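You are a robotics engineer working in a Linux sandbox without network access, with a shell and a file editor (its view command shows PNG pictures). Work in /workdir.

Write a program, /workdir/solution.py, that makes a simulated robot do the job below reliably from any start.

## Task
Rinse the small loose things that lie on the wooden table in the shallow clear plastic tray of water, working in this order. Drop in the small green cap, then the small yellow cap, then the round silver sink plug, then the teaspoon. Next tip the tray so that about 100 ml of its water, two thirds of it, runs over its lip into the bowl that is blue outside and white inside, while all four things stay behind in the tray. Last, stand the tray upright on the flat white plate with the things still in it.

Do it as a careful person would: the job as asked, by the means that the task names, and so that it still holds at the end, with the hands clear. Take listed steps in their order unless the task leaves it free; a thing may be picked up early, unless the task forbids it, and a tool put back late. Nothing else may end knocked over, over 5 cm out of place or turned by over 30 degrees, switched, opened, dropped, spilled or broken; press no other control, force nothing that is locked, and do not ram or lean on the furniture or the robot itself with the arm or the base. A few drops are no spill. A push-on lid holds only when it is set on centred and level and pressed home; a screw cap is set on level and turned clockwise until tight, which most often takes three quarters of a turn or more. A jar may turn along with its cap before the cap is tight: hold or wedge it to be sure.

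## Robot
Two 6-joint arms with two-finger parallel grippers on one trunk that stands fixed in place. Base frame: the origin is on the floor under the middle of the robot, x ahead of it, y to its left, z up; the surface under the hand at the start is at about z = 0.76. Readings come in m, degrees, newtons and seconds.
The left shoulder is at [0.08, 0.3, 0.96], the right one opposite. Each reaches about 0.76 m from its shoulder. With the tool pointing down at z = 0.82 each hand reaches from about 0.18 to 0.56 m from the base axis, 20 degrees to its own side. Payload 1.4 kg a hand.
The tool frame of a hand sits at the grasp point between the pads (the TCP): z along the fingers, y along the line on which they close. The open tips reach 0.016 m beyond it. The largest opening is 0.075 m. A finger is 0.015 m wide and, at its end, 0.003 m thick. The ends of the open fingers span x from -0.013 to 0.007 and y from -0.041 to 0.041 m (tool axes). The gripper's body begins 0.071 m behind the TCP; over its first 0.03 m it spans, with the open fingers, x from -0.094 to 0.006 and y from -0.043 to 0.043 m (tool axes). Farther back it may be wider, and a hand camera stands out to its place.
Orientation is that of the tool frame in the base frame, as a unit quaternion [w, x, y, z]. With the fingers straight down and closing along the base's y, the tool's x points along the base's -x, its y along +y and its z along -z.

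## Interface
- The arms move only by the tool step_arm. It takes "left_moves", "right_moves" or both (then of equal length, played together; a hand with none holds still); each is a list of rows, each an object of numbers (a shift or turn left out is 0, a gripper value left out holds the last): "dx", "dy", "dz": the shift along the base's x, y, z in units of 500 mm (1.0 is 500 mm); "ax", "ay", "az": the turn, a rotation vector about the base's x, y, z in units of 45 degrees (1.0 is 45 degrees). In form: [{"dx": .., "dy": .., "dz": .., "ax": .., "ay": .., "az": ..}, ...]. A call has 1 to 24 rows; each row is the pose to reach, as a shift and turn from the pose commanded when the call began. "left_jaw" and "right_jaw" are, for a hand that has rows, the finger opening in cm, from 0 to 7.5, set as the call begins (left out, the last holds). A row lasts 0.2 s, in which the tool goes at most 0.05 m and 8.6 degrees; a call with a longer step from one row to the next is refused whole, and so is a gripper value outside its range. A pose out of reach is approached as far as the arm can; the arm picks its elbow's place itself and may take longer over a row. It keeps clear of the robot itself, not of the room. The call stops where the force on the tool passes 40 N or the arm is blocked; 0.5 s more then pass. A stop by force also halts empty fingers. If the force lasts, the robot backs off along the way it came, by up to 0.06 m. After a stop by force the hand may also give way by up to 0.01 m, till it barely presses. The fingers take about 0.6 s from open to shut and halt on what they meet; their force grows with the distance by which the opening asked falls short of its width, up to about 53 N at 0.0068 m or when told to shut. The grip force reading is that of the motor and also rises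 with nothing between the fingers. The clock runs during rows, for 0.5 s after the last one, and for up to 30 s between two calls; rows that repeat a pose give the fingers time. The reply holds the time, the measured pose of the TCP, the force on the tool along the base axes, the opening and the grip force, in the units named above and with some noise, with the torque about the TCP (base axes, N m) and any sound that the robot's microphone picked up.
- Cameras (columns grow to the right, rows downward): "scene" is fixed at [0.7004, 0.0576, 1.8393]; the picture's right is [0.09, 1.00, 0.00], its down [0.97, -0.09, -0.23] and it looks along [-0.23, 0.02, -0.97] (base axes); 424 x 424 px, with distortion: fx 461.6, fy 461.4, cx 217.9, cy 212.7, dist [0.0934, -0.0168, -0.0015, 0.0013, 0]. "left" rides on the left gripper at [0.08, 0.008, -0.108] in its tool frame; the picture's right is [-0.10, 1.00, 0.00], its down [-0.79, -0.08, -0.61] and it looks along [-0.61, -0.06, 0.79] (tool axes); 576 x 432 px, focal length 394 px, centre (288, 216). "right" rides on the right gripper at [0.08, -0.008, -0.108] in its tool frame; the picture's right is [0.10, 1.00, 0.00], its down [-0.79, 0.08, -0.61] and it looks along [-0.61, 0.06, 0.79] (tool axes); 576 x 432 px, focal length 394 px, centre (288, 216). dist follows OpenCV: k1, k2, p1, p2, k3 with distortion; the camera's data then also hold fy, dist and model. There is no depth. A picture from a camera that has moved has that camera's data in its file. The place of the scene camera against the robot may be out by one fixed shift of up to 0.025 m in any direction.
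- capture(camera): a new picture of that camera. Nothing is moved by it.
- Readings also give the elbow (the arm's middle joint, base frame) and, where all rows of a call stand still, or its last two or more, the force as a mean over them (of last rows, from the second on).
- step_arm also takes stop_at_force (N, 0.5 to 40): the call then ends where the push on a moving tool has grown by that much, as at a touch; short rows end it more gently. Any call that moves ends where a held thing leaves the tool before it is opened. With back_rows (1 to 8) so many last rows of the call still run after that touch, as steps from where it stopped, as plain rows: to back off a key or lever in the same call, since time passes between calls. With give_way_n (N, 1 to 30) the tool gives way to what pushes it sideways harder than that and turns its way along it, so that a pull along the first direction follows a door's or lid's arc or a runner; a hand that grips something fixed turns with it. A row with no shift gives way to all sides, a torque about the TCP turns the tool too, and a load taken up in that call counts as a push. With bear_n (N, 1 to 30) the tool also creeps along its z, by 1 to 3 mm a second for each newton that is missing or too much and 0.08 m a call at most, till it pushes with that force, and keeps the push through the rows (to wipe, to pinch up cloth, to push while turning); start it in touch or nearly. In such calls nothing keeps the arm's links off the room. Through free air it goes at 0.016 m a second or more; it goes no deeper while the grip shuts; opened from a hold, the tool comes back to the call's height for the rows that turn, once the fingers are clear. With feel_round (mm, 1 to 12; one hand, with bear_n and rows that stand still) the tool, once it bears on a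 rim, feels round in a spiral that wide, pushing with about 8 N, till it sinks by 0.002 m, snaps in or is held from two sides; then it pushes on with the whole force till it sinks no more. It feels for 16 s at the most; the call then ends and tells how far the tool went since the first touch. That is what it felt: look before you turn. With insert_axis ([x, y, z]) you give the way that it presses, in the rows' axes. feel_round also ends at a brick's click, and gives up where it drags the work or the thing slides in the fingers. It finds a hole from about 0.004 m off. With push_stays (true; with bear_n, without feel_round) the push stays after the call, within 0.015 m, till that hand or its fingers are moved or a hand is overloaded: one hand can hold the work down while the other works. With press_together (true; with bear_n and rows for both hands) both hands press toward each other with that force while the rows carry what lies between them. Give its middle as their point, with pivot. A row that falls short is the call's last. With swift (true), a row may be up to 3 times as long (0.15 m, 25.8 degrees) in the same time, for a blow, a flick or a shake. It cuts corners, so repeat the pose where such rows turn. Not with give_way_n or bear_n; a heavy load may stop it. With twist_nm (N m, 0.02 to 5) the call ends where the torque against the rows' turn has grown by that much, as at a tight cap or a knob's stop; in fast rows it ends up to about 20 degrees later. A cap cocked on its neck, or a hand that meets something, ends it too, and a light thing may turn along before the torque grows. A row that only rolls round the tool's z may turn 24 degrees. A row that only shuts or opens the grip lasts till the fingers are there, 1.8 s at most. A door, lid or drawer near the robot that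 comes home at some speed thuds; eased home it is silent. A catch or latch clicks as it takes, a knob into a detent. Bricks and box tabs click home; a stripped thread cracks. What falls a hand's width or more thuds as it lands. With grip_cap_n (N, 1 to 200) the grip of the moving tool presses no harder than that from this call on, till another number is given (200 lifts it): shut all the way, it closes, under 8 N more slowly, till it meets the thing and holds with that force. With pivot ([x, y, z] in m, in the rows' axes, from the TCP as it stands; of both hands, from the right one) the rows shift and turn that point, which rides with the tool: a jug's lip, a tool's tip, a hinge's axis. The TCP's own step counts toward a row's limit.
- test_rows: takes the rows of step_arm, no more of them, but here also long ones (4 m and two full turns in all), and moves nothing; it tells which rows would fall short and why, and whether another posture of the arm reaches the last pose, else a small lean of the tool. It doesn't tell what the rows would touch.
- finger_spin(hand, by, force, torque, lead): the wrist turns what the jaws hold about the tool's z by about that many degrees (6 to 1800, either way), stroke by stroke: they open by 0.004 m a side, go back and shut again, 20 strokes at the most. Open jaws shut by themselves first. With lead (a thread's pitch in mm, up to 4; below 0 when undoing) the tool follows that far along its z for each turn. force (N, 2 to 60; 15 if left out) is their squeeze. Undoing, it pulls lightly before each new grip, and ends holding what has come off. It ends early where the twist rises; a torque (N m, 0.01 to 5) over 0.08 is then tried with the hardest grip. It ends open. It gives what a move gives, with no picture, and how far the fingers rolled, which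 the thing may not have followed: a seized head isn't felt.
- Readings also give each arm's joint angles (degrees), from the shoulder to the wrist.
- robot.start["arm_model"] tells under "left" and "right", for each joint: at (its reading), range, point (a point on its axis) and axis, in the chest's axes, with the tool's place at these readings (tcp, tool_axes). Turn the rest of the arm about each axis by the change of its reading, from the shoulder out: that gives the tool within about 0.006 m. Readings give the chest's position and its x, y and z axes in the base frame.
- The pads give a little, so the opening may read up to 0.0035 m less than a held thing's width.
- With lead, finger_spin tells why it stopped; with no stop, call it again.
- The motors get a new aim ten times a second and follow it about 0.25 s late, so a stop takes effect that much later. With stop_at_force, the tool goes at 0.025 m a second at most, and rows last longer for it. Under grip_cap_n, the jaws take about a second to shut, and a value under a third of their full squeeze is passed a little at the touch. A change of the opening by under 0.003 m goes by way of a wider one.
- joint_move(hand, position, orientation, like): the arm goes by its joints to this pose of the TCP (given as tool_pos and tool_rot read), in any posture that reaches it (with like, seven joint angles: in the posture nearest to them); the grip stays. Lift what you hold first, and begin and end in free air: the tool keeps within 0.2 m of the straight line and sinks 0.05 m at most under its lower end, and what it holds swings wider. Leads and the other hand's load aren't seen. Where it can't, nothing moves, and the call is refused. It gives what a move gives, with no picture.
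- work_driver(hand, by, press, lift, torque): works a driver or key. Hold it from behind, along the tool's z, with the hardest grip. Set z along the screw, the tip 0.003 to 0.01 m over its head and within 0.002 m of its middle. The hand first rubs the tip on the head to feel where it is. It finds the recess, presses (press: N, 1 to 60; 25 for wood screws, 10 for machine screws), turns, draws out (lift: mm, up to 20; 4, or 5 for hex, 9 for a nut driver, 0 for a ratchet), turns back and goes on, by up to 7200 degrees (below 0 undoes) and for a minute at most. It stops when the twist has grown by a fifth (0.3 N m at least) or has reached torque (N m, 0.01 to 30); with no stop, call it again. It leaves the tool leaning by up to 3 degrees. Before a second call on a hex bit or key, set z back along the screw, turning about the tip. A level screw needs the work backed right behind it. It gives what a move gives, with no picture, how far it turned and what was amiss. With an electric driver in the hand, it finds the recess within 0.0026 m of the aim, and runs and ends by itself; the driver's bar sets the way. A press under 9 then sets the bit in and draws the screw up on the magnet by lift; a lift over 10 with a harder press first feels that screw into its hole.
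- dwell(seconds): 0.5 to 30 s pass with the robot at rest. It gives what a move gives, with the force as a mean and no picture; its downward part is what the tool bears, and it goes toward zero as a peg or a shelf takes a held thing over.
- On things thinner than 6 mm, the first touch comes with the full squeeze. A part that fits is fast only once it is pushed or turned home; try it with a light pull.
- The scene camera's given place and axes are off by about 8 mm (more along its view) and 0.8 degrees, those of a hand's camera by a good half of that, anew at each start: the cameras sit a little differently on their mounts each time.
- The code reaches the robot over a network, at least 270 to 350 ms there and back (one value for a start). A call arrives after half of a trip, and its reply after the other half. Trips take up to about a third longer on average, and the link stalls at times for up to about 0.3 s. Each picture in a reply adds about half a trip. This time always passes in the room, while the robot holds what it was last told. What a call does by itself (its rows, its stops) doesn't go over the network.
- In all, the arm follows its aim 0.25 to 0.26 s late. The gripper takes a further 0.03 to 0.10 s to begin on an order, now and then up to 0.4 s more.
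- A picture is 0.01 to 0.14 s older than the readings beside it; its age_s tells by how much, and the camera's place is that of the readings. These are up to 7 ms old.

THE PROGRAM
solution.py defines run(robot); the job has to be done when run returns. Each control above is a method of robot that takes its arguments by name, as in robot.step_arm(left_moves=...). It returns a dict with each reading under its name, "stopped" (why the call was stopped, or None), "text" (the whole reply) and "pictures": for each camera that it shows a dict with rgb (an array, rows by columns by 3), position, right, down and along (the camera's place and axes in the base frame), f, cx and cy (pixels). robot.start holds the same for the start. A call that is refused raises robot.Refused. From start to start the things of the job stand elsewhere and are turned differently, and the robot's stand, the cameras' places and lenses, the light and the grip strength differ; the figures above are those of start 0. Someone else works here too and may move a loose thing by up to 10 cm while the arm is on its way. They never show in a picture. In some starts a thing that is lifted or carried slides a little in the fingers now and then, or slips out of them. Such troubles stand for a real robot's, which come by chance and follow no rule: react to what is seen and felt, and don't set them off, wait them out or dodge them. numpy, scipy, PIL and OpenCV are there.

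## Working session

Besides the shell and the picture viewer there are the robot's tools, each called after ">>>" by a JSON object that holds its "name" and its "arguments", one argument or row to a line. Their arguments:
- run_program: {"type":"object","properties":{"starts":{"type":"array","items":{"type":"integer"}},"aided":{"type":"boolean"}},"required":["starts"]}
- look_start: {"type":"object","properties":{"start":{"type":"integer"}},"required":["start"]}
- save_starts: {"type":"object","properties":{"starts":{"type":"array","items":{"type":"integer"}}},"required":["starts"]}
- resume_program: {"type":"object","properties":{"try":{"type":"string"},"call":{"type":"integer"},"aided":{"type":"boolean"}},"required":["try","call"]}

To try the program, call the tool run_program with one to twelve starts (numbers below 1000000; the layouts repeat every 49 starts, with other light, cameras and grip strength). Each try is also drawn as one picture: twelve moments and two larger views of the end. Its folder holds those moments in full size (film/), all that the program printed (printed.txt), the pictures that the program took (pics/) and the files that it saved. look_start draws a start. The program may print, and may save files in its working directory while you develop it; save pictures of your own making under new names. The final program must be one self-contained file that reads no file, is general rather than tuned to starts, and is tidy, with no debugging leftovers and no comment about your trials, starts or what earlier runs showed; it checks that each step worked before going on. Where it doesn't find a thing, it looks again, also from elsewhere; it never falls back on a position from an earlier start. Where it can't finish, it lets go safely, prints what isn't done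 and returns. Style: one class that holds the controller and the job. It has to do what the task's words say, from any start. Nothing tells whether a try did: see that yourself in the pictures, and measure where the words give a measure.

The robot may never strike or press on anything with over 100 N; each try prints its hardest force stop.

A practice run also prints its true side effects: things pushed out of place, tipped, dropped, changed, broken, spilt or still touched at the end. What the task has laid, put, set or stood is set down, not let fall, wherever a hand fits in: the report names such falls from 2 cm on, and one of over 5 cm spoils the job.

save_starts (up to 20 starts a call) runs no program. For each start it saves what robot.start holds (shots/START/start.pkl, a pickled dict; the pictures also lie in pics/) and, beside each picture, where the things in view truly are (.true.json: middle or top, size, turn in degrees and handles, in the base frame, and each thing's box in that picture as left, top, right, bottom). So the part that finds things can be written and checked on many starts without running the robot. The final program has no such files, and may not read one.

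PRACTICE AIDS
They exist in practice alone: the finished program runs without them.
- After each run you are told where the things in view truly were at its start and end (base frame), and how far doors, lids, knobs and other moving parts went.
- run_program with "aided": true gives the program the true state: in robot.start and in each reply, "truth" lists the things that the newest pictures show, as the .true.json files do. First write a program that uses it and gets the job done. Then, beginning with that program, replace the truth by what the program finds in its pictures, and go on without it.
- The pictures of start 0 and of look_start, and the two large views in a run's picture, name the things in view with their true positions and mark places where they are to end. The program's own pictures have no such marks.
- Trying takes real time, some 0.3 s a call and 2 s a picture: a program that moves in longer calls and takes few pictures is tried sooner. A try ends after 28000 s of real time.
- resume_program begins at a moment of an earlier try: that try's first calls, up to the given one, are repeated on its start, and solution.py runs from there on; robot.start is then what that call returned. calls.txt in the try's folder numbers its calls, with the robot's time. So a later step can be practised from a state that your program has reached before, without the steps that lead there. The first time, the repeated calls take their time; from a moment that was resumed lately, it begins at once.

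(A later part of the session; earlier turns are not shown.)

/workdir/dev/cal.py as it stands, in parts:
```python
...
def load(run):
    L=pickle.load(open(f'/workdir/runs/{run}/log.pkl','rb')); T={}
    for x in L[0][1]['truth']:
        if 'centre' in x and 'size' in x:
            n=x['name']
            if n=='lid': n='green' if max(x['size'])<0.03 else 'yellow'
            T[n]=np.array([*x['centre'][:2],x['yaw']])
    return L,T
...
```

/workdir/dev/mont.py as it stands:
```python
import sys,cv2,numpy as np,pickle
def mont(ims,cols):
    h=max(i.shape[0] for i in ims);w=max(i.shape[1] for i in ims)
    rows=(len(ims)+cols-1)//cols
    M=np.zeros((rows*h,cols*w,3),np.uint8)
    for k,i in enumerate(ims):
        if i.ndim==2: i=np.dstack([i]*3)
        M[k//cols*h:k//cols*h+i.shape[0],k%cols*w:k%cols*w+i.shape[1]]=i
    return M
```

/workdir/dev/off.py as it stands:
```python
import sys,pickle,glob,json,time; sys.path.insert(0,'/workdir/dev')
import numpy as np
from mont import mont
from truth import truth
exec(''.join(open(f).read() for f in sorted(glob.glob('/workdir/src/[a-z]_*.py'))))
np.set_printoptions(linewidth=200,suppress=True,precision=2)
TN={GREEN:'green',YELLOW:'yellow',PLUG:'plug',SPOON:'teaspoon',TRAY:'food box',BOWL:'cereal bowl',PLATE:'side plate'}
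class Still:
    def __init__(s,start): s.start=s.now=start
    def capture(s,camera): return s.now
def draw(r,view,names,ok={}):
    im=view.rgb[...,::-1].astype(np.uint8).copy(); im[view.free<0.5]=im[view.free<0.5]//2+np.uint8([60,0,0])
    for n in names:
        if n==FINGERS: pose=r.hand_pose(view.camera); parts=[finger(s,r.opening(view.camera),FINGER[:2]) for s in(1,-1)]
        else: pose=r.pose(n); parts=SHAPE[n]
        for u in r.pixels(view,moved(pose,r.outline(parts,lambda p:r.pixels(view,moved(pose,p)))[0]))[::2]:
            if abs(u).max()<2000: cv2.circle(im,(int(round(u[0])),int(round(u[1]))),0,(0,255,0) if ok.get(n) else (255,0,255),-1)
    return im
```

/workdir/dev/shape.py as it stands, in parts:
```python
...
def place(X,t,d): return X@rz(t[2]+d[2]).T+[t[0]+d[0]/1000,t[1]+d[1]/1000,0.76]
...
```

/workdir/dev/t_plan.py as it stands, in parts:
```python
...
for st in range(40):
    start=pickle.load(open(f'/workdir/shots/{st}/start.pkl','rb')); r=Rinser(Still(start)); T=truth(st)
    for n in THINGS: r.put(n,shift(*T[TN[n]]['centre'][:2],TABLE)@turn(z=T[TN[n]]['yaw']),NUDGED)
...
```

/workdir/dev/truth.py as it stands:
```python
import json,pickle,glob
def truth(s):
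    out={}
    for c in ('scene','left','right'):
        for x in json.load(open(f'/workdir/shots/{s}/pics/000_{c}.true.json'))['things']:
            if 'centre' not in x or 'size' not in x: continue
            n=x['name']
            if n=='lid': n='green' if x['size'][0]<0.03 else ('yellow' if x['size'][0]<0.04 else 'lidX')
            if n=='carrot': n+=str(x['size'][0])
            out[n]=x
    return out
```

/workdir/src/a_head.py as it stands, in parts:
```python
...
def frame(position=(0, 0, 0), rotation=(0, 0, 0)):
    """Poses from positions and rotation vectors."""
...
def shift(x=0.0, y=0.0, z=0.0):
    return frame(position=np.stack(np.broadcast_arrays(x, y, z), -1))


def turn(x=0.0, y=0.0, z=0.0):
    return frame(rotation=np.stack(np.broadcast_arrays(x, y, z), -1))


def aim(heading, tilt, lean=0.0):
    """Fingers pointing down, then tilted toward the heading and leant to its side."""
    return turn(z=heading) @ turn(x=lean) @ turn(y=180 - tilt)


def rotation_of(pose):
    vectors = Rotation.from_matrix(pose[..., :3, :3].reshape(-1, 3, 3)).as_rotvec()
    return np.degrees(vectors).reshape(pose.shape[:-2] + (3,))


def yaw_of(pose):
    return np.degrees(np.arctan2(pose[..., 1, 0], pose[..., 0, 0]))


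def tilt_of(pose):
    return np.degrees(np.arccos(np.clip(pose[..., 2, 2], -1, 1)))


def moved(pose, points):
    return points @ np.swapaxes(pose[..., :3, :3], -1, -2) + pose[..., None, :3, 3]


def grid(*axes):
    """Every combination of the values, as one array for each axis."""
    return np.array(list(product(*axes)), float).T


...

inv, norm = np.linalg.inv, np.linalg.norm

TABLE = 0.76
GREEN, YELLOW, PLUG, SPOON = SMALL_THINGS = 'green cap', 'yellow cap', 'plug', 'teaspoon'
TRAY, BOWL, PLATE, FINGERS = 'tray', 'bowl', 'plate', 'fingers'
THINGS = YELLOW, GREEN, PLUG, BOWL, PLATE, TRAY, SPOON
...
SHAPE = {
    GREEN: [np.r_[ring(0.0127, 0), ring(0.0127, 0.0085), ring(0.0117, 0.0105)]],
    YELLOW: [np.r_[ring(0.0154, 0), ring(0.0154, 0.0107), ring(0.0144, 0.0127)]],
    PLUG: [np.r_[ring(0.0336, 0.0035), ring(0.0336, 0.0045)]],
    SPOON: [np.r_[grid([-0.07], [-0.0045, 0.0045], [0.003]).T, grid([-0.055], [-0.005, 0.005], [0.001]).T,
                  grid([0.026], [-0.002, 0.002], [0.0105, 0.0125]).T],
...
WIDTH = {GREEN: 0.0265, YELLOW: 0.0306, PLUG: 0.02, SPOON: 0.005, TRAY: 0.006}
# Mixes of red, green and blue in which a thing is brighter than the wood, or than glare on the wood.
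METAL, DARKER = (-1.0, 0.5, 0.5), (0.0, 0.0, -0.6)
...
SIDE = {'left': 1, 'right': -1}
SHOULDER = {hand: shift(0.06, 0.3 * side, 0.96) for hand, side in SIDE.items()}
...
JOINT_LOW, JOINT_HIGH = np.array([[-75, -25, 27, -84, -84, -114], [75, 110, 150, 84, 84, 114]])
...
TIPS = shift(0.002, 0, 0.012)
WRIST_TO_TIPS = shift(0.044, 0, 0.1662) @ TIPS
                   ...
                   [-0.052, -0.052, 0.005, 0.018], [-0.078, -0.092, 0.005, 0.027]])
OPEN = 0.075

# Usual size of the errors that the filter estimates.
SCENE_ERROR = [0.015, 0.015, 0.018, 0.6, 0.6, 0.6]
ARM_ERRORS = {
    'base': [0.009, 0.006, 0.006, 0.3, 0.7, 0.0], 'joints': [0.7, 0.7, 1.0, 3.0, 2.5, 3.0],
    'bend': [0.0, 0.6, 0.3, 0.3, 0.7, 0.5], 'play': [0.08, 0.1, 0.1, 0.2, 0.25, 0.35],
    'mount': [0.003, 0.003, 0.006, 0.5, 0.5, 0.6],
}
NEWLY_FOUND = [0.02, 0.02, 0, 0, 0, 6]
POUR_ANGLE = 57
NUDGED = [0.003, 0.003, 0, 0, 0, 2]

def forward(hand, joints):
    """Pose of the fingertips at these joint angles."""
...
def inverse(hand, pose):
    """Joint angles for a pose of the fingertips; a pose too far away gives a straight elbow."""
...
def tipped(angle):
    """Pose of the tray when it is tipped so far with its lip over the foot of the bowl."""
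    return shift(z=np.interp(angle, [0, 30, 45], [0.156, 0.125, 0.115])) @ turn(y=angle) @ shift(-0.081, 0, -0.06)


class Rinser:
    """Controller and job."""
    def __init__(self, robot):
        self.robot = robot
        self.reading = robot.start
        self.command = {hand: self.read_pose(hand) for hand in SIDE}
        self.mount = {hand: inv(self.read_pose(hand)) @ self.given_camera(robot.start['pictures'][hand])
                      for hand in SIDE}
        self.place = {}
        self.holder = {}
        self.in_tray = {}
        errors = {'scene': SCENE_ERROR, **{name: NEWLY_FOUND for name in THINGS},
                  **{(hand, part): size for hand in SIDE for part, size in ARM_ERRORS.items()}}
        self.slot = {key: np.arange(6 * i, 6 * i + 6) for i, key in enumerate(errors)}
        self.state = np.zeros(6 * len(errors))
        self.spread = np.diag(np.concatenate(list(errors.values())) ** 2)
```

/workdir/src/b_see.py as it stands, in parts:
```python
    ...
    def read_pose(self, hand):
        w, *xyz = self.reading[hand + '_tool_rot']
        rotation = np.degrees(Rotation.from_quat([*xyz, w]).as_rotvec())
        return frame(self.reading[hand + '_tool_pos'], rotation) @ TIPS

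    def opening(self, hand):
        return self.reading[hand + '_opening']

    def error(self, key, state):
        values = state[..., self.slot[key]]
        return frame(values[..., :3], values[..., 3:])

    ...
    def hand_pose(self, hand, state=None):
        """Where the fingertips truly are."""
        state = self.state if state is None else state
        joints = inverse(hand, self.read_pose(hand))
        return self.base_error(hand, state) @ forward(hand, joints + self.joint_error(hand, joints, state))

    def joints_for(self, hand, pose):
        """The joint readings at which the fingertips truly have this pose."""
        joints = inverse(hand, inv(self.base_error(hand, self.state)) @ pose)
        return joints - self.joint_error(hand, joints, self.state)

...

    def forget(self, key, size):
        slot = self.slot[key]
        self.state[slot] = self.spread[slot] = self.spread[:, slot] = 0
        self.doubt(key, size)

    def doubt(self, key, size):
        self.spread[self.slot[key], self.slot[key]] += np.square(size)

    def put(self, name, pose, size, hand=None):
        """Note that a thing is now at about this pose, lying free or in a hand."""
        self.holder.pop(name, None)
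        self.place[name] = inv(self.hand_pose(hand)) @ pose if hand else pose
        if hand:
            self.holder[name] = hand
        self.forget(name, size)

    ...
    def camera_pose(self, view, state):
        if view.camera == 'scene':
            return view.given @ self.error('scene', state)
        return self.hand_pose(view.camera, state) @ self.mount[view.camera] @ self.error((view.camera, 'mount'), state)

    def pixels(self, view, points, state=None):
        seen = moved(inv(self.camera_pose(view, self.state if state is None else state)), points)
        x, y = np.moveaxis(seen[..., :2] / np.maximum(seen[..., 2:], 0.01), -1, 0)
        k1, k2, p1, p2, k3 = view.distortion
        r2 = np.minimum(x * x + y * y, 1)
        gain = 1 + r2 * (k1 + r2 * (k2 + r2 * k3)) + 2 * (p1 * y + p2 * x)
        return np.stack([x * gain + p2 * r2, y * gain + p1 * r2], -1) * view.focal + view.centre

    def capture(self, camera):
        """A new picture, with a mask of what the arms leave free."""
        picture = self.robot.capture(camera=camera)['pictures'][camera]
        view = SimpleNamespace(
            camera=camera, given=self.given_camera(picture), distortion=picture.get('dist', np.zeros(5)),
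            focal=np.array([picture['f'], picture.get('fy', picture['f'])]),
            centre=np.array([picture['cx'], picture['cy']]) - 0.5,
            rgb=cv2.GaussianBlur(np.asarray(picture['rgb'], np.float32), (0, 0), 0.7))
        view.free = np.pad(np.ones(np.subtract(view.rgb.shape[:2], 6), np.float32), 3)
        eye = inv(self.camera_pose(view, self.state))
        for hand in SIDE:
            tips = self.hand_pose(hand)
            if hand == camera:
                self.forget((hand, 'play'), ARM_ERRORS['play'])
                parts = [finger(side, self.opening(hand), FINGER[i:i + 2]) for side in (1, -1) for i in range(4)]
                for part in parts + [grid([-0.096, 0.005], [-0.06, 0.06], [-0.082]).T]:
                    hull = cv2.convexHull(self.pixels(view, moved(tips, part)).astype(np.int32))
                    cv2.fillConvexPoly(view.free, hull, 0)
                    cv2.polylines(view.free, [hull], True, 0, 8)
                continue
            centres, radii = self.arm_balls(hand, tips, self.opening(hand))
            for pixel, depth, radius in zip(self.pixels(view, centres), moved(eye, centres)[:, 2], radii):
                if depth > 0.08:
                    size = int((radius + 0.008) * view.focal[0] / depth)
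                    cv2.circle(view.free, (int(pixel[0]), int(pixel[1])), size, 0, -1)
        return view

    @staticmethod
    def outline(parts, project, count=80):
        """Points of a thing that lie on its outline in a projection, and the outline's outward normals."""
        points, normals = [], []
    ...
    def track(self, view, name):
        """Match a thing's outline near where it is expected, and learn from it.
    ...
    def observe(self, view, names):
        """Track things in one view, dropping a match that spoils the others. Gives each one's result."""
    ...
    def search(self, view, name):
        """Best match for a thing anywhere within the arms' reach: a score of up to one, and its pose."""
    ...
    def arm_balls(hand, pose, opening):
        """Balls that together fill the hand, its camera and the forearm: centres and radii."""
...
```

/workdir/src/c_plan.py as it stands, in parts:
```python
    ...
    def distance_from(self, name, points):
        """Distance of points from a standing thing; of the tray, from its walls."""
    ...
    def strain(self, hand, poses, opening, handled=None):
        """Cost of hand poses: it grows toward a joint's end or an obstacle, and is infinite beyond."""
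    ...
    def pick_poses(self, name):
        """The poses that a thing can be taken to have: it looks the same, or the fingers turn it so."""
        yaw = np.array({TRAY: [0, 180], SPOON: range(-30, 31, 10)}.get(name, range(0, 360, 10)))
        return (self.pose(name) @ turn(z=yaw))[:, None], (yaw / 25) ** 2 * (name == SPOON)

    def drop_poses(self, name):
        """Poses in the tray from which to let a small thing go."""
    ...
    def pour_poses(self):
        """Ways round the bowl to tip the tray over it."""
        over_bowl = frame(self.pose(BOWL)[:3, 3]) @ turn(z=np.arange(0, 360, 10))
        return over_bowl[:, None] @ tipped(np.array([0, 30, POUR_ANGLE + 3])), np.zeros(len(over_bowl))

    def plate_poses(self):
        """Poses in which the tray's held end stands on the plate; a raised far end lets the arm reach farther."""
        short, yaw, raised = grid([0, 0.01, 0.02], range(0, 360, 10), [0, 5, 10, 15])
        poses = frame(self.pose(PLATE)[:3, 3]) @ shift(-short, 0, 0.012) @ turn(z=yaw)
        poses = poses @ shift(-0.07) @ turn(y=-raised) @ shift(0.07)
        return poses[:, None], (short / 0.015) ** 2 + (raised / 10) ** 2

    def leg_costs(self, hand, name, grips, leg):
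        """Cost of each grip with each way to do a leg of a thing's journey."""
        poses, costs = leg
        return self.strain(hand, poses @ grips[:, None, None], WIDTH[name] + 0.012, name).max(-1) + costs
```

```bash
cd /workdir; python3 - <<'E'
s=open('src/c_plan.py').read()
i=s.index('    def leg_costs')
s=s[:i]+'''    def leg_costs(self, hand, name, grips, leg):
        """Cost of each grip with each way to do one leg of a thing's journey."""
        poses, costs = leg
        return self.strain(hand, poses @ grips[:, None, None], WIDTH[name] + 0.012, name).max(-1) + costs

    def best_grip(self, name, later_legs):
        """The hand and grip that suit a thing's whole journey best, and the hand's pose to take it."""
        grips, grip_costs = self.grips(name)
        first_leg, choices = self.pick_poses(name), []
        for hand in SIDE:
            first, *later = (self.leg_costs(hand, name, grips, leg) for leg in (first_leg, *later_legs))
            across = SIDE[hand] * (self.pose(name)[1, 3] - later_legs[0][0][..., 1, 3].mean()) < 0
            costs = first + (grip_costs + sum(leg.min(1) for leg in later))[:, None] + 0.6 * (across and name != TRAY)
            grip, way = np.unravel_index(costs.argmin(), costs.shape)
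            choices.append((costs.min(), hand, grips[grip], first_leg[0][way, 0] @ grips[grip]))
        cost, *choice = min(choices, key=lambda choice: choice[0])
        if np.isinf(cost):
            raise Hitch(f'no hand reaches the {name} and the place where it has to go')
        return choice

    def best_way(self, name, leg):
        """The pose in which the held thing best begins a leg of its journey."""
        costs = self.leg_costs(self.holder[name], name, inv(self.in_hand(name))[None], leg)[0]
        if np.isinf(costs.min()):
            raise Hitch(f'the place for the {name} is out of reach')
        return leg[0][costs.argmin(), 0]
'''
open('src/c_plan.py','w').write(s)

s=open('src/b_see.py').read()
s=s.replace('''    def forget(self''','''    def in_hand(self, name):
        return self.place[name] @ self.error(name, self.state)

    def forget(self''')
s=s.replace('''        """Note that a thing is now at about this pose, lying free or in a hand."""
        self.holder.pop(name, None)
        self.place[name] = inv(self.hand_pose(hand)) @ pose if hand else pose
''','''        """Note that a thing is now at about this pose: in the room, or in the frame of the hand that holds it."""
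        self.holder.pop(name, None)
        self.place[name] = pose
''')
s=s.replace('''        eye = inv(self.camera_pose(view, self.state))
        for hand in SIDE:''','''        eye = inv(self.camera_pose(view, self.state))
        covers = [moved(self.pose(name), part) for name in self.holder for part in SHAPE[name]]
        for hand in SIDE:''')
s=s.replace('''                for part in parts + [grid([-0.096, 0.005], [-0.06, 0.06], [-0.082]).T]:
                    hull = cv2.convexHull(self.pixels(view, moved(tips, part)).astype(np.int32))
                    cv2.fillConvexPoly(view.free, hull, 0)
                    cv2.polylines(view.free, [hull], True, 0, 8)
''','''                covers += [moved(tips, part) for part in parts + [grid([-0.096, 0.005], [-0.06, 0.06], [-0.082]).T]]
''')
s=s.replace('''size, 0, -1)
        return view''','''size, 0, -1)
        for cover in covers:
            hull = cv2.convexHull(self.pixels(view, cover).astype(np.int32))
            cv2.fillConvexPoly(view.free, hull, 0)
            cv2.polylines(view.free, [hull], True, 0, 8)
        return view''')
open('src/b_see.py','w').write(s)

s=open('src/a_head.py').read()
s=s.replace("POUR_ANGLE = 57\n","")
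s=s.replace('''OPEN = 0.075
''','''OPEN = 0.075
REST = {hand: shift(0.27, 0.33 * side, 0.98) @ aim(0, 10) for hand, side in SIDE.items()}
# Degrees by which each joint gives under the full tray, for each metre of lever.
GIVE = np.array([0, 3, 2.6, 16, 19, 6])
CLEAR = TABLE + 0.09
HOVER = shift(z=0.035)
POUR_ANGLE = 57
''')
s=s.replace("# Mixes of red","SQUEEZE = {GREEN: 20, YELLOW: 20, PLUG: 25, SPOON: 30, TRAY: 200}\n# Mixes of red")
s=s.replace("inv, norm = np.linalg.inv, np.linalg.norm\n","inv, norm = np.linalg.inv, np.linalg.norm\nHitch = RuntimeError\n")
s=s.replace("        self.in_tray = {}\n","        self.in_tray = {}\n        self.taken_at = None\n        self.load = 0.0\n        self.doubted = {}\n        self.poured = 0.0\n")
open('src/a_head.py','w').write(s)
E
cat > src/d_move.py <<'E'

    # ------------------------------------------------------------------ moving

    def send(self, hand, poses, jaw=None, **options):
        """One call of the arm: command these poses of the fingertips, row by row."""
        start, tools = self.command[hand] @ inv(TIPS), poses @ inv(TIPS)
        rows = np.c_[(tools - start)[:, :3, 3] / 0.5, rotation_of(tools @ inv(start)) / 45]
        options[hand + '_moves'] = [dict(zip(('dx', 'dy', 'dz', 'ax', 'ay', 'az'), row)) for row in rows.tolist()]
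        if jaw is not None:
            options[hand + '_jaw'] = 100 * min(jaw, OPEN)
        self.reading = self.robot.step_arm(**options)
        trouble = self.reading['stopped'] or next((key for key in self.reading if 'out of reach' in key), None)
        self.command[hand] = self.read_pose(hand) if trouble else poses[-1]
        if trouble:
            raise Hitch(trouble)

    def set_jaw(self, hand, jaw, rows=3, **options):
        self.send(hand, np.array([self.command[hand]] * rows), jaw, **options)

    def follow(self, hand, poses, speed=1.0, exact=False, jaw=None):
        """Move the fingertips through these poses. An exact move keeps the command's lead over the soft arm."""
        joints = self.joints_for(hand, np.reshape(poses, (-1, 4, 4)))
        joints = np.r_[[inverse(hand, self.read_pose(hand))], joints]
        if self.holder.get(TRAY) == hand:
            heights = (forward(hand, joints[:, None] + np.eye(7, 6, -1)) @ self.in_hand(TRAY))[..., 2, 3]
            joints += self.load * GIVE * np.degrees(heights[:, 1:] - heights[:, :1])
        lead = inverse(hand, self.command[hand]) - joints[0]
        joints += lead * np.linspace(1, exact, len(joints))[:, None]
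        joints += np.maximum(JOINT_LOW[2] - 3 - joints[:, 2:3], 0) * [0, -0.5, 1, -0.5, 0, 0]

        def along(at, run):
            return forward(hand, np.stack([np.interp(at, run, angles) for angles in joints.T], -1))

        fine = np.linspace(0, len(joints) - 1, 8 * len(joints) - 7)
        tools = along(fine, range(len(joints))) @ inv(TIPS)
        steps = inv(tools[:-1]) @ tools[1:]
        rows = np.maximum(norm(steps[:, :3, 3], axis=1) / 0.03, norm(rotation_of(steps), axis=1) / 5.2) / speed
        run = np.r_[0, np.cumsum(rows + 1e-6)]
        calls = int(np.ceil(run[-1] / 23))
        eased = (1 - np.cos(np.linspace(0, np.pi, int(np.ceil(run[-1] / calls)) + 1)[1:])) / 2
        for call in range(calls):
            at = np.interp((call + np.r_[eased, 1]) / calls * run[-1], run, fine)
            self.send(hand, along(at, range(len(joints))), jaw)

    def raised(self, hand, poses):
        """These poses, lifted till the hand and its load clear what stands on the table."""
        centres, radii = self.arm_balls(hand, poses, self.opening(hand))
        lowest = (centres[..., 2] - radii).min(-1)
        for name in self.holder:
            corners = moved(poses @ self.in_hand(name), np.concatenate(SHAPE[name]))
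            lowest = np.minimum(lowest, corners[..., 2].min(-1))
        return shift(z=np.maximum(CLEAR - lowest, 0)) @ poses

    def pace(self):
        return 0.55 if TRAY in self.holder else 0.8 if self.holder else 1.0

    def rise(self, hand):
        now = self.hand_pose(hand)
        top = self.raised(hand, now)
        if top[2, 3] > now[2, 3] + 0.01:
            self.follow(hand, np.linspace(now, top, 5)[1:], 0.6 * self.pace(), exact=True)

    def travel(self, hand, goal, jaw=None):
        """Rise, then go to a safe height over the goal; the hand turns about the vertical, so a load stays level."""
        self.rise(hand)
        start, end = self.raised(hand, np.array([self.hand_pose(hand), goal])) @ inv(WRIST_TO_TIPS)
        swing = yaw_of(end @ turn(z=90)) % 360, yaw_of(start @ turn(z=90)) % 360
        swing = heading_of(end) - heading_of(start)
        share = np.linspace(0, 1, 13)[1:]
        poses = turn(z=share * swing) @ frame(rotation=np.outer(share, rotation_of(turn(z=-swing) @ end @ inv(start)))) @ start
        poses[:, :3, 3] = start[:3, 3] + np.outer(share, (end - start)[:3, 3])
        self.follow(hand, self.raised(hand, poses @ WRIST_TO_TIPS), self.pace(), jaw=jaw)

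    def settle(self, hand, goal, tries=3):
        """Ease the fingertips into a pose close by, making up for the joints' friction. Gives the distance left."""
        for _ in range(tries):
            self.follow(hand, goal, 0.3, exact=True)
            left = norm((self.hand_pose(hand) - goal)[:3, 3])
            if left < 0.002:
                break
        return left

    def rest(self):
        """Take both hands out of the scene camera's way."""
        for hand in SIDE:
            if norm((self.hand_pose(hand) - REST[hand])[:3, 3]) > 0.05:
                self.travel(hand, REST[hand], OPEN)
E
sed -i '/swing = yaw_of(end/d' src/d_move.py
python3 - <<'E'
s=open('/workdir/src/a_head.py').read()
s=s.replace('''def tilt_of(pose):
    return np.degrees(np.arccos(np.clip(pose[..., 2, 2], -1, 1)))
''','''def heading_of(pose):
    return np.degrees(np.arctan2(-pose[..., 0, 1], pose[..., 1, 1]))
''')
open('/workdir/src/a_head.py','w').write(s)
E
cat > src/e_job.py <<'E'

    # ------------------------------------------------------------------ finding things

    def look(self, camera, wanted=()):
        """Take a picture, follow up the known things in it and search for the wanted ones that aren't known."""
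        view = self.capture(camera)
        names = [name for name in THINGS if name in self.place and name not in self.holder]
        if camera != 'scene' and self.opening(camera) > 0.07:
            names.insert(0, FINGERS)
        matches = self.observe(view, names)
        for name in (YELLOW, GREEN, PLATE, BOWL, TRAY, PLUG, SPOON):
            if name in wanted and (matches.get(name) or 0) < 0.8 and (name not in self.place or camera == 'scene'):
                score, pose = self.search(view, name)
                self.place.pop(name, None)
                if score > 0.3:
                    self.put(name, pose, NEWLY_FOUND)
                    matches[name] = self.track(view, name)
        return matches

    def survey(self, hand, wanted=()):
        """Look over a hand's side of the table from several sides; this also shows how the arm is off."""
        tilt, lean = grid(range(0, 50, 5), range(-30, 31, 5))
        for swing, distance, roll in ((25, 0.52, 0), (12, 0.5, 55), (30, 0.6, 10), (33, 0.52, -55)):
            spot = SHOULDER[hand] @ turn(z=-SIDE[hand] * swing) @ shift(distance, 0, -0.2)
            poses = spot @ aim(-SIDE[hand] * roll, tilt, lean) @ shift(0.034, 0, -0.19)
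            costs = self.strain(hand, poses, OPEN) + (tilt ** 2 + lean ** 2) / 40 ** 2
            self.travel(hand, poses[costs.argmin()], OPEN)
            self.look(hand, wanted)
        self.rest()

    def find(self, *names):
        """Make sure where these things are: from above, and if need be with each hand's camera."""
        self.rest()
        for name in self.place:
            self.doubt(name, NUDGED)
        self.look('scene', {*names, *self.place})
        for hand in ('right', 'left'):
            if set(names) - set(self.place):
                self.survey(hand, names)
        for name in names:
            if name not in self.place:
                raise Hitch(f'the {name} is nowhere to be seen')

    def still_there(self, name, *cameras):
        """A last look at a thing. One that was doubted before and then found in the same place is trusted."""
        before = self.pose(name)
        self.doubt(name, NUDGED)
        if any((self.look(camera)[name] or 0) > 0.75 for camera in cameras):
            return True
        earlier, self.doubted[name] = self.doubted.get(name, np.inf), before
        return norm((before - earlier)[:2, 3]) < 0.006

    # ------------------------------------------------------------------ the job

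    def pick_up(self, name, *later_legs):
        hand, grip, goal = self.best_grip(name, later_legs)
        on_thing = inv(self.pose(name)) @ goal
        self.travel(hand, goal, WIDTH[name] + 0.025)
        self.follow(hand, HOVER @ goal, 0.5, exact=True)
        if not self.still_there(name, hand, 'scene'):
            raise Hitch(f'the {name} has been moved')
        goal = self.pose(name) @ on_thing
        if self.settle(hand, goal) > 0.008:
            raise Hitch(f'the fingers did not get round the {name}')
        if name == TRAY:
            self.set_jaw(hand, 0.012)
        self.set_jaw(hand, 0, 5, grip_cap_n=SQUEEZE[name])
        if abs(self.opening(hand) - WIDTH[name]) > 0.004:
            raise Hitch(f'the fingers missed the {name}')
        self.taken_at = self.hand_pose(hand)
        x, _, z = (inv(self.taken_at) @ goal)[:3, 3]
        self.put(name, shift(x, 0, z) @ inv(grip), NUDGED, hand)
        if name == TRAY:
            self.load = 1 - self.poured / 280
            self.follow(hand, shift(z=0.015) @ self.taken_at, 0.2)
        self.rise(hand)
        self.check_hold(name)

    def check_hold(self, name):
        if self.opening(self.holder[name]) < 0.001:
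            raise Hitch(f'the {name} slipped out of the fingers')

    def bring(self, name, target, ways):
        """Carry the held thing to just over the best of its poses at the target. Gives that pose."""
        hand = self.holder[name]
        for _ in range(3):
            pose = self.best_way(name, ways())
            on_target, goal = inv(self.pose(target)) @ pose, pose @ inv(self.in_hand(name))
            self.travel(hand, goal)
            if target != BOWL:
                self.follow(hand, HOVER @ goal, 0.4, exact=True)
            self.check_hold(name)
            if self.still_there(target, *([hand] if target == TRAY else []), 'scene'):
                return self.pose(target) @ on_target
            self.travel(hand, self.taken_at)
            self.look('scene', [target])
            if target not in self.place:
                break
        raise Hitch(f'the {target} has been moved')

    def release(self, name, by):
        hand = self.holder.pop(name)
        del self.place[name]
        self.set_jaw(hand, self.opening(hand) + by, 4)
        self.rise(hand)

    def set_down(self, name, pose):
        hand = self.holder[name]
        goal = pose @ inv(self.in_hand(name))
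        self.settle(hand, shift(z=0.004) @ goal, 1)
        self.load = 0.0
        self.follow(hand, shift(z=-0.003) @ goal, 0.2)
        for jaw in (0.004, 0.008, 0.012) if name == TRAY else ():
            self.set_jaw(hand, WIDTH[name] + jaw)
        self.release(name, 0.012)

    def rinse(self, name):
        self.find(name, TRAY)
        self.pick_up(name, self.drop_poses(name))
        pose = self.bring(name, TRAY, lambda: self.drop_poses(name))
        self.settle(self.holder[name], shift(z=0.022) @ pose @ inv(self.in_hand(name)), 2)
        self.settle(self.holder[name], pose @ inv(self.in_hand(name)), 1)
        self.check_hold(name)
        self.release(name, 0.008)
        self.in_tray[name] = (inv(self.pose(TRAY)) @ pose)[0, 3]

    def pour(self):
        self.find(TRAY, BOWL, PLATE)
        self.pick_up(TRAY, self.pour_poses(), self.plate_poses())
        hand = self.holder[TRAY]
        over_bowl = self.bring(TRAY, BOWL, self.pour_poses) @ inv(tipped(0))

        def tip(start, end, speed):
            poses = over_bowl @ tipped(np.linspace(start, end, 7)[1:]) @ inv(self.in_hand(TRAY))
            self.follow(hand, poses, speed, exact=start > 0)

        tip(0, 30, 0.4)
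        tip(30, 44, 0.15)
        tip(44, POUR_ANGLE, 0.15)
        self.reading = self.robot.dwell(seconds=2)
        self.poured = 100
        tip(POUR_ANGLE, 0, 0.5)

    def stand_on_plate(self):
        if TRAY not in self.holder:
            self.find(TRAY, PLATE)
            self.pick_up(TRAY, self.plate_poses())
        self.set_down(TRAY, self.bring(TRAY, PLATE, self.plate_poses))
        self.rest()

    def let_go(self):
        """Put back what is held, and clear the hands."""
        for name, hand in list(self.holder.items()):
            if self.opening(hand) > 0.001:
                self.travel(hand, self.taken_at)
                self.follow(hand, HOVER @ self.taken_at, 0.4, exact=True)
                self.set_down(name, self.taken_at @ self.in_hand(name))
            else:
                self.release(name, 0.01)
        for hand in SIDE:
            if self.opening(hand) < 0.04:
                self.set_jaw(hand, self.opening(hand) + 0.015)
        self.rest()

    def get_bearings(self):
        self.find(*THINGS)
        for hand in SIDE:
            self.survey(hand)

    def persist(self, step, *things):
        """Do a step, starting it afresh after a hitch. Gives the last hitch if it never worked."""
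        hitch = None
        for _ in range(5):
            try:
                if hitch:
                    self.let_go()
                return step(*things)
            except (Hitch, self.robot.Refused) as error:
                hitch = error
        return hitch

    def run(self):
        steps = [('find the things', self.get_bearings),
                 *((f'drop the {name} into the tray', self.rinse, name) for name in SMALL_THINGS),
                 ('pour into the bowl', self.pour), ('stand the tray on the plate', self.stand_on_plate)]
        for number, (_, *step) in enumerate(steps):
            hitch = self.persist(*step)
            if hitch:
                self.persist(self.let_go)
                print(f'Stopped: {hitch}. Not done: ' + '; '.join(step[0] for step in steps[number:]) + '.')
                return
        print('Done.')


def run(robot):
    Rinser(robot).run()
E
cat > dev/t_dry.py <<'E'
from off import *
class Fake:
    class Refused(Exception): pass
    def __init__(s,st): s.start=dict(st); s.cur=dict(st); s.t=0; s.calls=0; s.minm=99; s.notes=set()
    def step_arm(s,**k):
        for h in SIDE:
            if h+'_moves' not in k: continue
            w,*xyz=s.cur[h+'_tool_rot']; P=frame(s.cur[h+'_tool_pos'],np.degrees(Rotation.from_quat([*xyz,w]).as_rotvec())); last=P
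            assert 1<=len(k[h+'_moves'])<=24
            for r in k[h+'_moves']:
                Q=turn(45*r['ax'],45*r['ay'],45*r['az'])@P; Q[:3,3]=P[:3,3]+0.5*np.array([r['dx'],r['dy'],r['dz']])
                d=inv(last)@Q; assert norm(d[:3,3])<0.05 and norm(rotation_of(d))<8.6,(norm(d[:3,3]),norm(rotation_of(d))); last=Q
                q=inverse(h,Q@TIPS); m=np.minimum(q-JOINT_LOW,JOINT_HIGH-q)
                if m.min()<-3.5: s.notes.add('joint%d %s'%(m.argmin(),list(s.r.holder)))
                c,rad=s.r.arm_balls(h,Q@TIPS,s.cur[h+'_opening'])
                for n in s.r.place:
                    if n not in s.r.holder and (s.r.distance_from(n,c)-rad)[rad>0.009].min()<0.003: s.notes.add('hit '+n)
                o='left' if h=='right' else 'right'; c2,r2=s.r.arm_balls(o,s.r.hand_pose(o),OPEN)
                s.minm=min(s.minm,(norm(c[:,None]-c2,axis=-1)-rad[:,None]-r2).min())
            q=Rotation.from_matrix(Q[:3,:3]).as_quat(); s.cur={**s.cur,h+'_tool_pos':Q[:3,3],h+'_tool_rot':[q[3],*q[:3]]}
            if h+'_jaw' in k: s.cur[h+'_opening']=k[h+'_jaw']/100 or WIDTH[s.r.now]
            s.t+=0.9+0.2*len(k[h+'_moves']); s.calls+=1
        return s.cur
    def dwell(s,seconds): s.t+=seconds; return s.cur
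    def capture(s,camera): return s.start
class Dry(Rinser):
    def look(s,camera,wanted=()):
        for n in wanted:
            if n not in s.place: s.put(n,shift(*s.T[TN[n]]['centre'][:2],TABLE)@turn(z=s.T[TN[n]]['yaw']),NUDGED)
        return {n:1 for n in THINGS}
    def pick_up(s,name,*a): s.now=name; return super().pick_up(name,*a)
for st in eval(sys.argv[1]):
    rb=Fake(pickle.load(open(f'/workdir/shots/{st}/start.pkl','rb'))); r=rb.r=Dry(rb); r.T=truth(st); t0=time.time()
    print(st,end=' '); r.run(); print('   t %.0f calls %d arms %.3f'%(rb.t,rb.calls,rb.minm),rb.notes,'%.1fs'%(time.time()-t0))
E
cd dev; python3 t_dry.py 'range(40)' | paste - -
```

```text
0 Done.	   t 222 calls 86 arms 0.136 set() 3.3s
1 Done.	   t 221 calls 84 arms 0.249 set() 2.9s
2 Done.	   t 216 calls 84 arms 0.251 set() 3.2s
3 Done.	   t 214 calls 83 arms 0.184 set() 3.4s
4 Done.	   t 216 calls 83 arms 0.180 set() 3.5s
5 Done.	   t 222 calls 84 arms 0.270 set() 3.5s
6 Done.	   t 223 calls 85 arms 0.238 set() 3.3s
7 Done.	   t 217 calls 83 arms 0.172 set() 3.4s
8 Done.	   t 226 calls 86 arms 0.258 set() 3.1s
9 Done.	   t 228 calls 85 arms 0.126 set() 3.5s
10 Done.	   t 225 calls 84 arms 0.230 set() 3.0s
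11 Done.	   t 223 calls 85 arms 0.174 set() 3.0s
12 Done.	   t 220 calls 85 arms 0.190 set() 2.8s
13 Done.	   t 213 calls 83 arms 0.216 set() 2.9s
14 Done.	   t 218 calls 84 arms 0.214 set() 2.9s
15 Done.	   t 216 calls 83 arms 0.214 set() 2.3s
16 Done.	   t 219 calls 84 arms 0.140 set() 3.0s
17 Done.	   t 221 calls 85 arms 0.192 set() 2.7s
18 Done.	   t 215 calls 84 arms 0.229 set() 2.9s
19 Done.	   t 221 calls 84 arms 0.173 set() 3.2s
20 Done.	   t 225 calls 85 arms 0.222 set() 3.3s
21 Done.	   t 219 calls 84 arms 0.260 set() 2.9s
22 Done.	   t 220 calls 86 arms 0.204 set() 3.2s
23 Done.	   t 213 calls 83 arms 0.161 set() 3.1s
24 Done.	   t 222 calls 85 arms 0.174 set() 3.0s
25 Done.	   t 218 calls 84 arms 0.238 set() 3.2s
26 Done.	   t 223 calls 84 arms 0.258 set() 2.7s
27 Done.	   t 220 calls 84 arms 0.215 set() 2.7s
28 Done.	   t 217 calls 83 arms 0.257 set() 2.9s
29 Done.	   t 220 calls 85 arms 0.217 set() 3.2s
30 Done.	   t 219 calls 85 arms 0.260 set() 2.4s
31 Done.	   t 221 calls 85 arms 0.217 set() 2.4s
32 Done.	   t 225 calls 85 arms 0.241 set() 2.4s
33 Done.	   t 221 calls 85 arms 0.264 set() 2.9s
34 Done.	   t 217 calls 83 arms 0.170 set() 2.6s
35 Done.	   t 222 calls 85 arms 0.259 set() 2.3s
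36 Done.	   t 221 calls 84 arms 0.235 set() 2.2s
37 Done.	   t 216 calls 84 arms 0.195 set() 2.6s
38 Done.	   t 219 calls 83 arms 0.131 set() 3.0s
39 Done.	   t 212 calls 83 arms 0.187 set() 2.8s
```

```bash
cd /workdir; cat > dev/logwrap.py <<'E'


import pickle, time, traceback
TN = {GREEN: 'green', YELLOW: 'yellow', PLUG: 'plug', SPOON: 'teaspoon', TRAY: 'food box', BOWL: 'cereal bowl', PLATE: 'side plate'}
np.set_printoptions(linewidth=200, suppress=True, precision=1)
class Spy:
    def __init__(s, robot):
        s.r = robot; s.start = robot.start; s.Refused = robot.Refused; s.truth = {}; s.n = 0; s.note(robot.start); s.pic = None
    def note(s, rep):
        s.fresh = set()
        for x in rep.get('truth') or []:
            if 'centre' in x and 'size' in x:
                n = x['name']
                if n == 'lid': n = 'green' if max(x['size']) < 0.03 else 'yellow'
                s.truth[n] = x; s.fresh.add(n)
        return rep
    def step_arm(s, **k): s.n += 1; return s.r.step_arm(**k)
    def dwell(s, **k): s.n += 1; return s.r.dwell(**k)
    def capture(s, camera):
        s.n += 1; rep = s.note(s.r.capture(camera=camera)); s.pic = rep['pictures'][camera]; return rep
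class Logged(Rinser):
    def __init__(s, robot):
        s.out = open('out.txt', 'w', buffering=1); s.snaps = []; s.t0 = time.time(); s.sends = []
        Rinser.__init__(s, Spy(robot))
    def say(s, *a): print('%3d %5.1f' % (s.robot.n, s.reading['t']), *a, file=s.out)
    def capture(s, camera):
        snap = pickle.dumps({k: v for k, v in s.__dict__.items() if k not in ('robot', 'out', 'snaps', 'sends', 'reading')})
        v = Rinser.capture(s, camera); p = dict(s.robot.pic); p['rgb'] = cv2.imencode('.png', np.asarray(p['rgb'], np.uint8))[1]
        s.snaps.append(dict(n=s.robot.n, camera=camera, me=snap, reading={k: x for k, x in s.reading.items() if k != 'pictures'}, pic=p, truth=dict(s.robot.truth), fresh=s.robot.fresh,
                            stack=[f.name for f in traceback.extract_stack()]))
        return v
    def err(s, n):
        if TN[n] not in s.robot.truth or n not in s.place: return ''
        x = s.robot.truth[TN[n]]; P = s.pose(n)
        return '%s%s' % ((moved(P, np.array([[0, 0, HEIGHT[n] / 2]]))[0] - x['centre']) * 1000, ' y%.0f' % ((yaw_of(P) - x['yaw'] + 90) % 180 - 90) if n in (TRAY, SPOON) else '')
    def inside(s):
        T = s.robot.truth
        if 'food box' not in T: return
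        B = frame(T['food box']['centre']) @ turn(z=T['food box']['yaw']) @ shift(z=-0.03)
        if TRAY in s.place and s.pose(TRAY)[:3, 0] @ B[:3, 0] < 0: B = B @ turn(z=180)
        s.say('   tray', T['food box']['centre'], 'yaw', T['food box']['yaw'], 'tilt', T['food box']['tilt'], '|', *['%s%s t%d%s' % (n[:2], (inv(B) @ [*T[n]['centre'], 1])[:3].round(3) * 1000, T[n]['tilt'], ' y%d' % ((T[n]['yaw'] - yaw_of(B) + 90) % 360 - 90) if n == 'teaspoon' else '') for n in ('green', 'yellow', 'plug', 'teaspoon') if n in T and norm(np.subtract(T[n]['centre'], T['food box']['centre'])) < 0.11])
    def look(s, camera, wanted=()):
        m = Rinser.look(s, camera, wanted)
        s.say('look', camera, ' '.join(n[:3] + ('%d' % min(99, v * 100) if v else 'XX' if v == 0 else '--') for n, v in m.items()))
        if camera == 'scene' and s.in_tray: s.inside()
        return m
    def search(s, view, name):
        sc, p = Rinser.search(s, view, name); s.say('  search', name, '%.2f' % sc, None if p is None else (p[:2, 3] * 1000)); return sc, p
    def send(s, hand, poses, jaw=None, **k):
        try: Rinser.send(s, hand, poses, jaw, **k)
        except Exception as e: s.say('SEND', repr(e)); raise
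        finally: s.sends.append((s.robot.n, hand, poses, s.read_pose(hand), dict(s.holder), {k: x for k, x in s.reading.items() if k.startswith(hand)}))
    def set_jaw(s, hand, jaw, *a, **k):
        Rinser.set_jaw(s, hand, jaw, *a, **k)
        if not jaw: s.say('shut', s.opening(hand), s.reading[hand + '_grasp_force'])
    def settle(s, hand, goal, *a):
        e0 = (s.hand_pose(hand) - goal)[:3, 3] * 1000; n = s.robot.n
        r = Rinser.settle(s, hand, goal, *a); s.say('settle', hand[0], e0, '->', s.robot.n - n, (s.hand_pose(hand) - goal)[:3, 3] * 1000, rotation_of(s.hand_pose(hand) @ inv(goal))); return r
    def still_there(s, name, *c):
        e0 = s.err(name); r = Rinser.still_there(s, name, *c); s.say('still', name, r, e0, '->', s.err(name), *['held ' + s.err(n) + ' tilt %s' % s.robot.truth.get(TN[n], {}).get('tilt') for n in s.holder]); return r
    def best_grip(s, name, legs):
        r = Rinser.best_grip(s, name, legs); s.say('GRIP', name, r[0], 'q', s.joints_for(r[0], r[2]).round(), 'real %d' % (time.time() - s.t0)); return r
    def persist(s, step, *a):
        def wrapped(*a):
            try: return step(*a)
            except Exception as e: s.say('HITCH', repr(e)); raise
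        return Rinser.persist(s, wrapped, *a)
    def release(s, name, by):
        hand = s.holder[name]; s.last_hold = hand, s.hand_pose(hand), s.in_hand(name)
        if EXTRA and name in (SPOON,): s.capture(hand); s.inside()
        Rinser.release(s, name, by)
        if EXTRA and name in (SPOON, TRAY): s.capture(hand); s.inside()
    def follow(s, hand, poses, speed=1.0, *a, **k):
        Rinser.follow(s, hand, poses, speed, *a, **k)
        if TRAY in s.holder and s.pose(TRAY)[2, 0] < -0.3:
            if EXTRA: s.capture('scene'); s.inside()
            s.say('pitch %.1f roll %.1f' % tuple(np.degrees(np.arcsin(-s.pose(TRAY)[2, :2]))), 'lip', (s.pose(TRAY) @ shift(0.081, 0, 0.06) - s.pose(BOWL))[:3, 3] * 1000, 'open', s.opening(hand), 'real %d' % (time.time() - s.t0))
            if EXTRA and s.pose(TRAY)[2, 0] < -0.78: s.capture(hand)
    def dump(s):
        hand, pose, in_hand = s.last_hold; old = s.taken_at @ in_hand
        s.travel(hand, pose, 0.03); s.follow(hand, HOVER @ pose, 0.5, exact=True); s.settle(hand, pose)
        s.set_jaw(hand, 0.012); s.set_jaw(hand, 0, 5, grip_cap_n=200); s.put(TRAY, in_hand, NUDGED, hand); s.load = 0.65
        s.follow(hand, shift(z=0.015) @ pose, 0.2)
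        at = frame((old[0, 3] - 0.02, old[1, 3] - 0.03, TABLE)) @ turn(z=np.arange(0, 360, 10))
        p = s.best_way(TRAY, (at[:, None] @ tipped(np.array([0, 45, 95])), np.zeros(36))) @ inv(tipped(0))
        s.travel(hand, p @ tipped(0) @ inv(in_hand))
        Rinser.follow(s, hand, p @ tipped(np.linspace(10, 97, 9)) @ inv(in_hand), 0.8); s.robot.dwell(seconds=2); s.capture(hand); s.inside()
EXTRA, DUMP = True, True
def run(robot):
    r = Logged(robot)
    try:
        r.run(); r.capture('scene'); r.inside(); r.say('END real %d' % (time.time() - r.t0))
        if DUMP and r.poured: r.dump()
    except Exception:
        r.say(traceback.format_exc()); raise
    finally:
        pickle.dump((r.snaps, r.sends), open('snaps.pkl', 'wb'))
E
cat > dev/build.sh <<'E'
#!/bin/bash
cd /workdir; cat src/[a-z]_*.py > solution.py
if [ -n "$1" ]; then sed "s/^EXTRA, DUMP = .*/EXTRA, DUMP = $1, $2/" dev/logwrap.py >> solution.py; fi
python3 -c "import solution" && wc -l solution.py
E
chmod +x dev/build.sh; dev/build.sh True True
cat > dev/t_smoke.py <<'E'
import sys; sys.argv[1:]=['[]']
exec(open('/workdir/dev/t_dry.py').read())
exec(open('/workdir/dev/logwrap.py').read())
import os; os.chdir('/tmp')
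st=pickle.load(open('/workdir/shots/6/start.pkl','rb')); st['truth']=json.load(open('/workdir/shots/6/pics/000_scene.true.json'))['things']
real=Rinser.look
def look(s,camera,wanted=()):
    if not s.place: real(s,camera,wanted)
    else:
        keep=s.state.copy(),s.spread.copy(); s.observe(s.capture(camera),[n for n in s.place if n not in s.holder]); s.state,s.spread=keep
    return Dry.look(s,camera,wanted)
Rinser.look=look
pu=Rinser.pick_up
def pick(s,name,*a): s.now=name; return pu(s,name,*a)
Rinser.pick_up=pick; Rinser.T=truth(6)
rb=Fake(st); init=Logged.__init__
def ini(s,robot): rb.r=s; init(s,robot)
Logged.__init__=ini
run(rb); print(open('out.txt').read()[-2500:],rb.notes)
E
cd dev; python3 t_smoke.py
```

```text
958 solution.py
Done.
-0. -0.  0.] [ 0. -0.  0.]
 67   0.0 look scene yel99 gre99 plu99 bow99 pla99 tra99 tea99
 67   0.0    tray [0.535, 0.011, 0.79] yaw -11.0 tilt 0 |
 67   0.0 GRIP teaspoon right q [ 11.  65.  53.  46. -25. -79.] real 11
 70   0.0 look right yel99 gre99 plu99 bow99 pla99 tra99 tea99
 70   0.0 still teaspoon True [-15.9  21.5   0. ] y1 -> [-15.9  21.5   0. ] y1
 71   0.0 settle r [-0. -0. 35.] -> 1 [-0.  0.  0.] [0. 0. 0.]
 72   0.0 shut 0.005 0.0
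 77   0.0 look right yel99 gre99 plu99 bow99 pla99 tra99 tea99
 77   0.0 still tray True [-15.9  19.4   0.5] y-1 -> [-15.9  19.4   0.5] y-1 held [-107.   217.2   85.6] y78 tilt 0
 78   0.0 settle r [ 0. -0. 13.] -> 1 [-0. -0.  0.] [0. 0. 0.]
 79   0.0 settle r [-0. -0. 22.] -> 1 [ 0. -0.  0.] [-0.  0. -0.]
 80   0.0    tray [0.535, 0.011, 0.79] yaw -11.0 tilt 0 |
 83   0.0    tray [0.535, 0.011, 0.79] yaw -11.0 tilt 0 |
 85   0.0 look scene yel99 gre99 plu99 bow99 pla99 tra99 tea99
 85   0.0    tray [0.535, 0.011, 0.79] yaw -11.0 tilt 0 |
 85   0.0 GRIP tray left q [-30.  36.  98.  26.  23.  70.] real 12
 88   0.0 look left yel99 gre99 plu99 bow99 pla99 tra99 tea99
 88   0.0 still tray True [-15.9  19.4   0.5] y-1 -> [-15.9  19.4   0.5] y-1
 89   0.0 settle l [ 0.  0. 35.] -> 1 [-0.  0.  0.] [ 0.  0. -0.]
 91   0.0 shut 0.006 0.1
 96   0.0 look scene yel99 gre99 plu99 bow99 pla99 tra99 tea99
 96   0.0    tray [0.535, 0.011, 0.79] yaw -11.0 tilt 0 |
 96   0.0 still bowl True [-16.7  19.9   0. ] -> [-16.7  19.9   0. ] held [-70.  164.3 110.9] y-79 tilt 0
 98   0.0    tray [0.535, 0.011, 0.79] yaw -11.0 tilt 0 |
 98   0.0 pitch 31.1 roll 3.1 lip [ 11.8  -4.4 138.7] open 0.006 real 12
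100   0.0    tray [0.535, 0.011, 0.79] yaw -11.0 tilt 0 |
100   0.0 pitch 44.8 roll -0.3 lip [ -0.9  -3.6 114.7] open 0.006 real 12
102   0.0    tray [0.535, 0.011, 0.79] yaw -11.0 tilt 0 |
102   0.0 pitch 57.6 roll -0.2 lip [ -1.   -2.8 114.8] open 0.006 real 12
109   0.0 look scene yel99 gre99 plu99 bow99 pla99 tra99 tea99
109   0.0    tray [0.535, 0.011, 0.79] yaw -11.0 tilt 0 |
109   0.0 still plate True [-16.9  20.6   0. ] -> [-16.9  20.6   0. ] held [125.8 239.9  45.4] y41 tilt 0
110   0.0 settle l [-2.2  0.2 29.4] -> 1 [ 0.1 -0.   0.1] [-0. -0. -0.]
117   0.0    tray [0.535, 0.011, 0.79] yaw -11.0 tilt 0 |
119   0.0    tray [0.535, 0.011, 0.79] yaw -11.0 tilt 0 |
119   0.0 END real 13
122   0.0 settle l [ 0.  0. 35.] -> 1 [ 0.  0. -0.] [ 0. -0. -0.]
124   0.0 shut 0.006 0.1
132   0.0    tray [0.535, 0.011, 0.79] yaw -11.0 tilt 0 |
 set()
```

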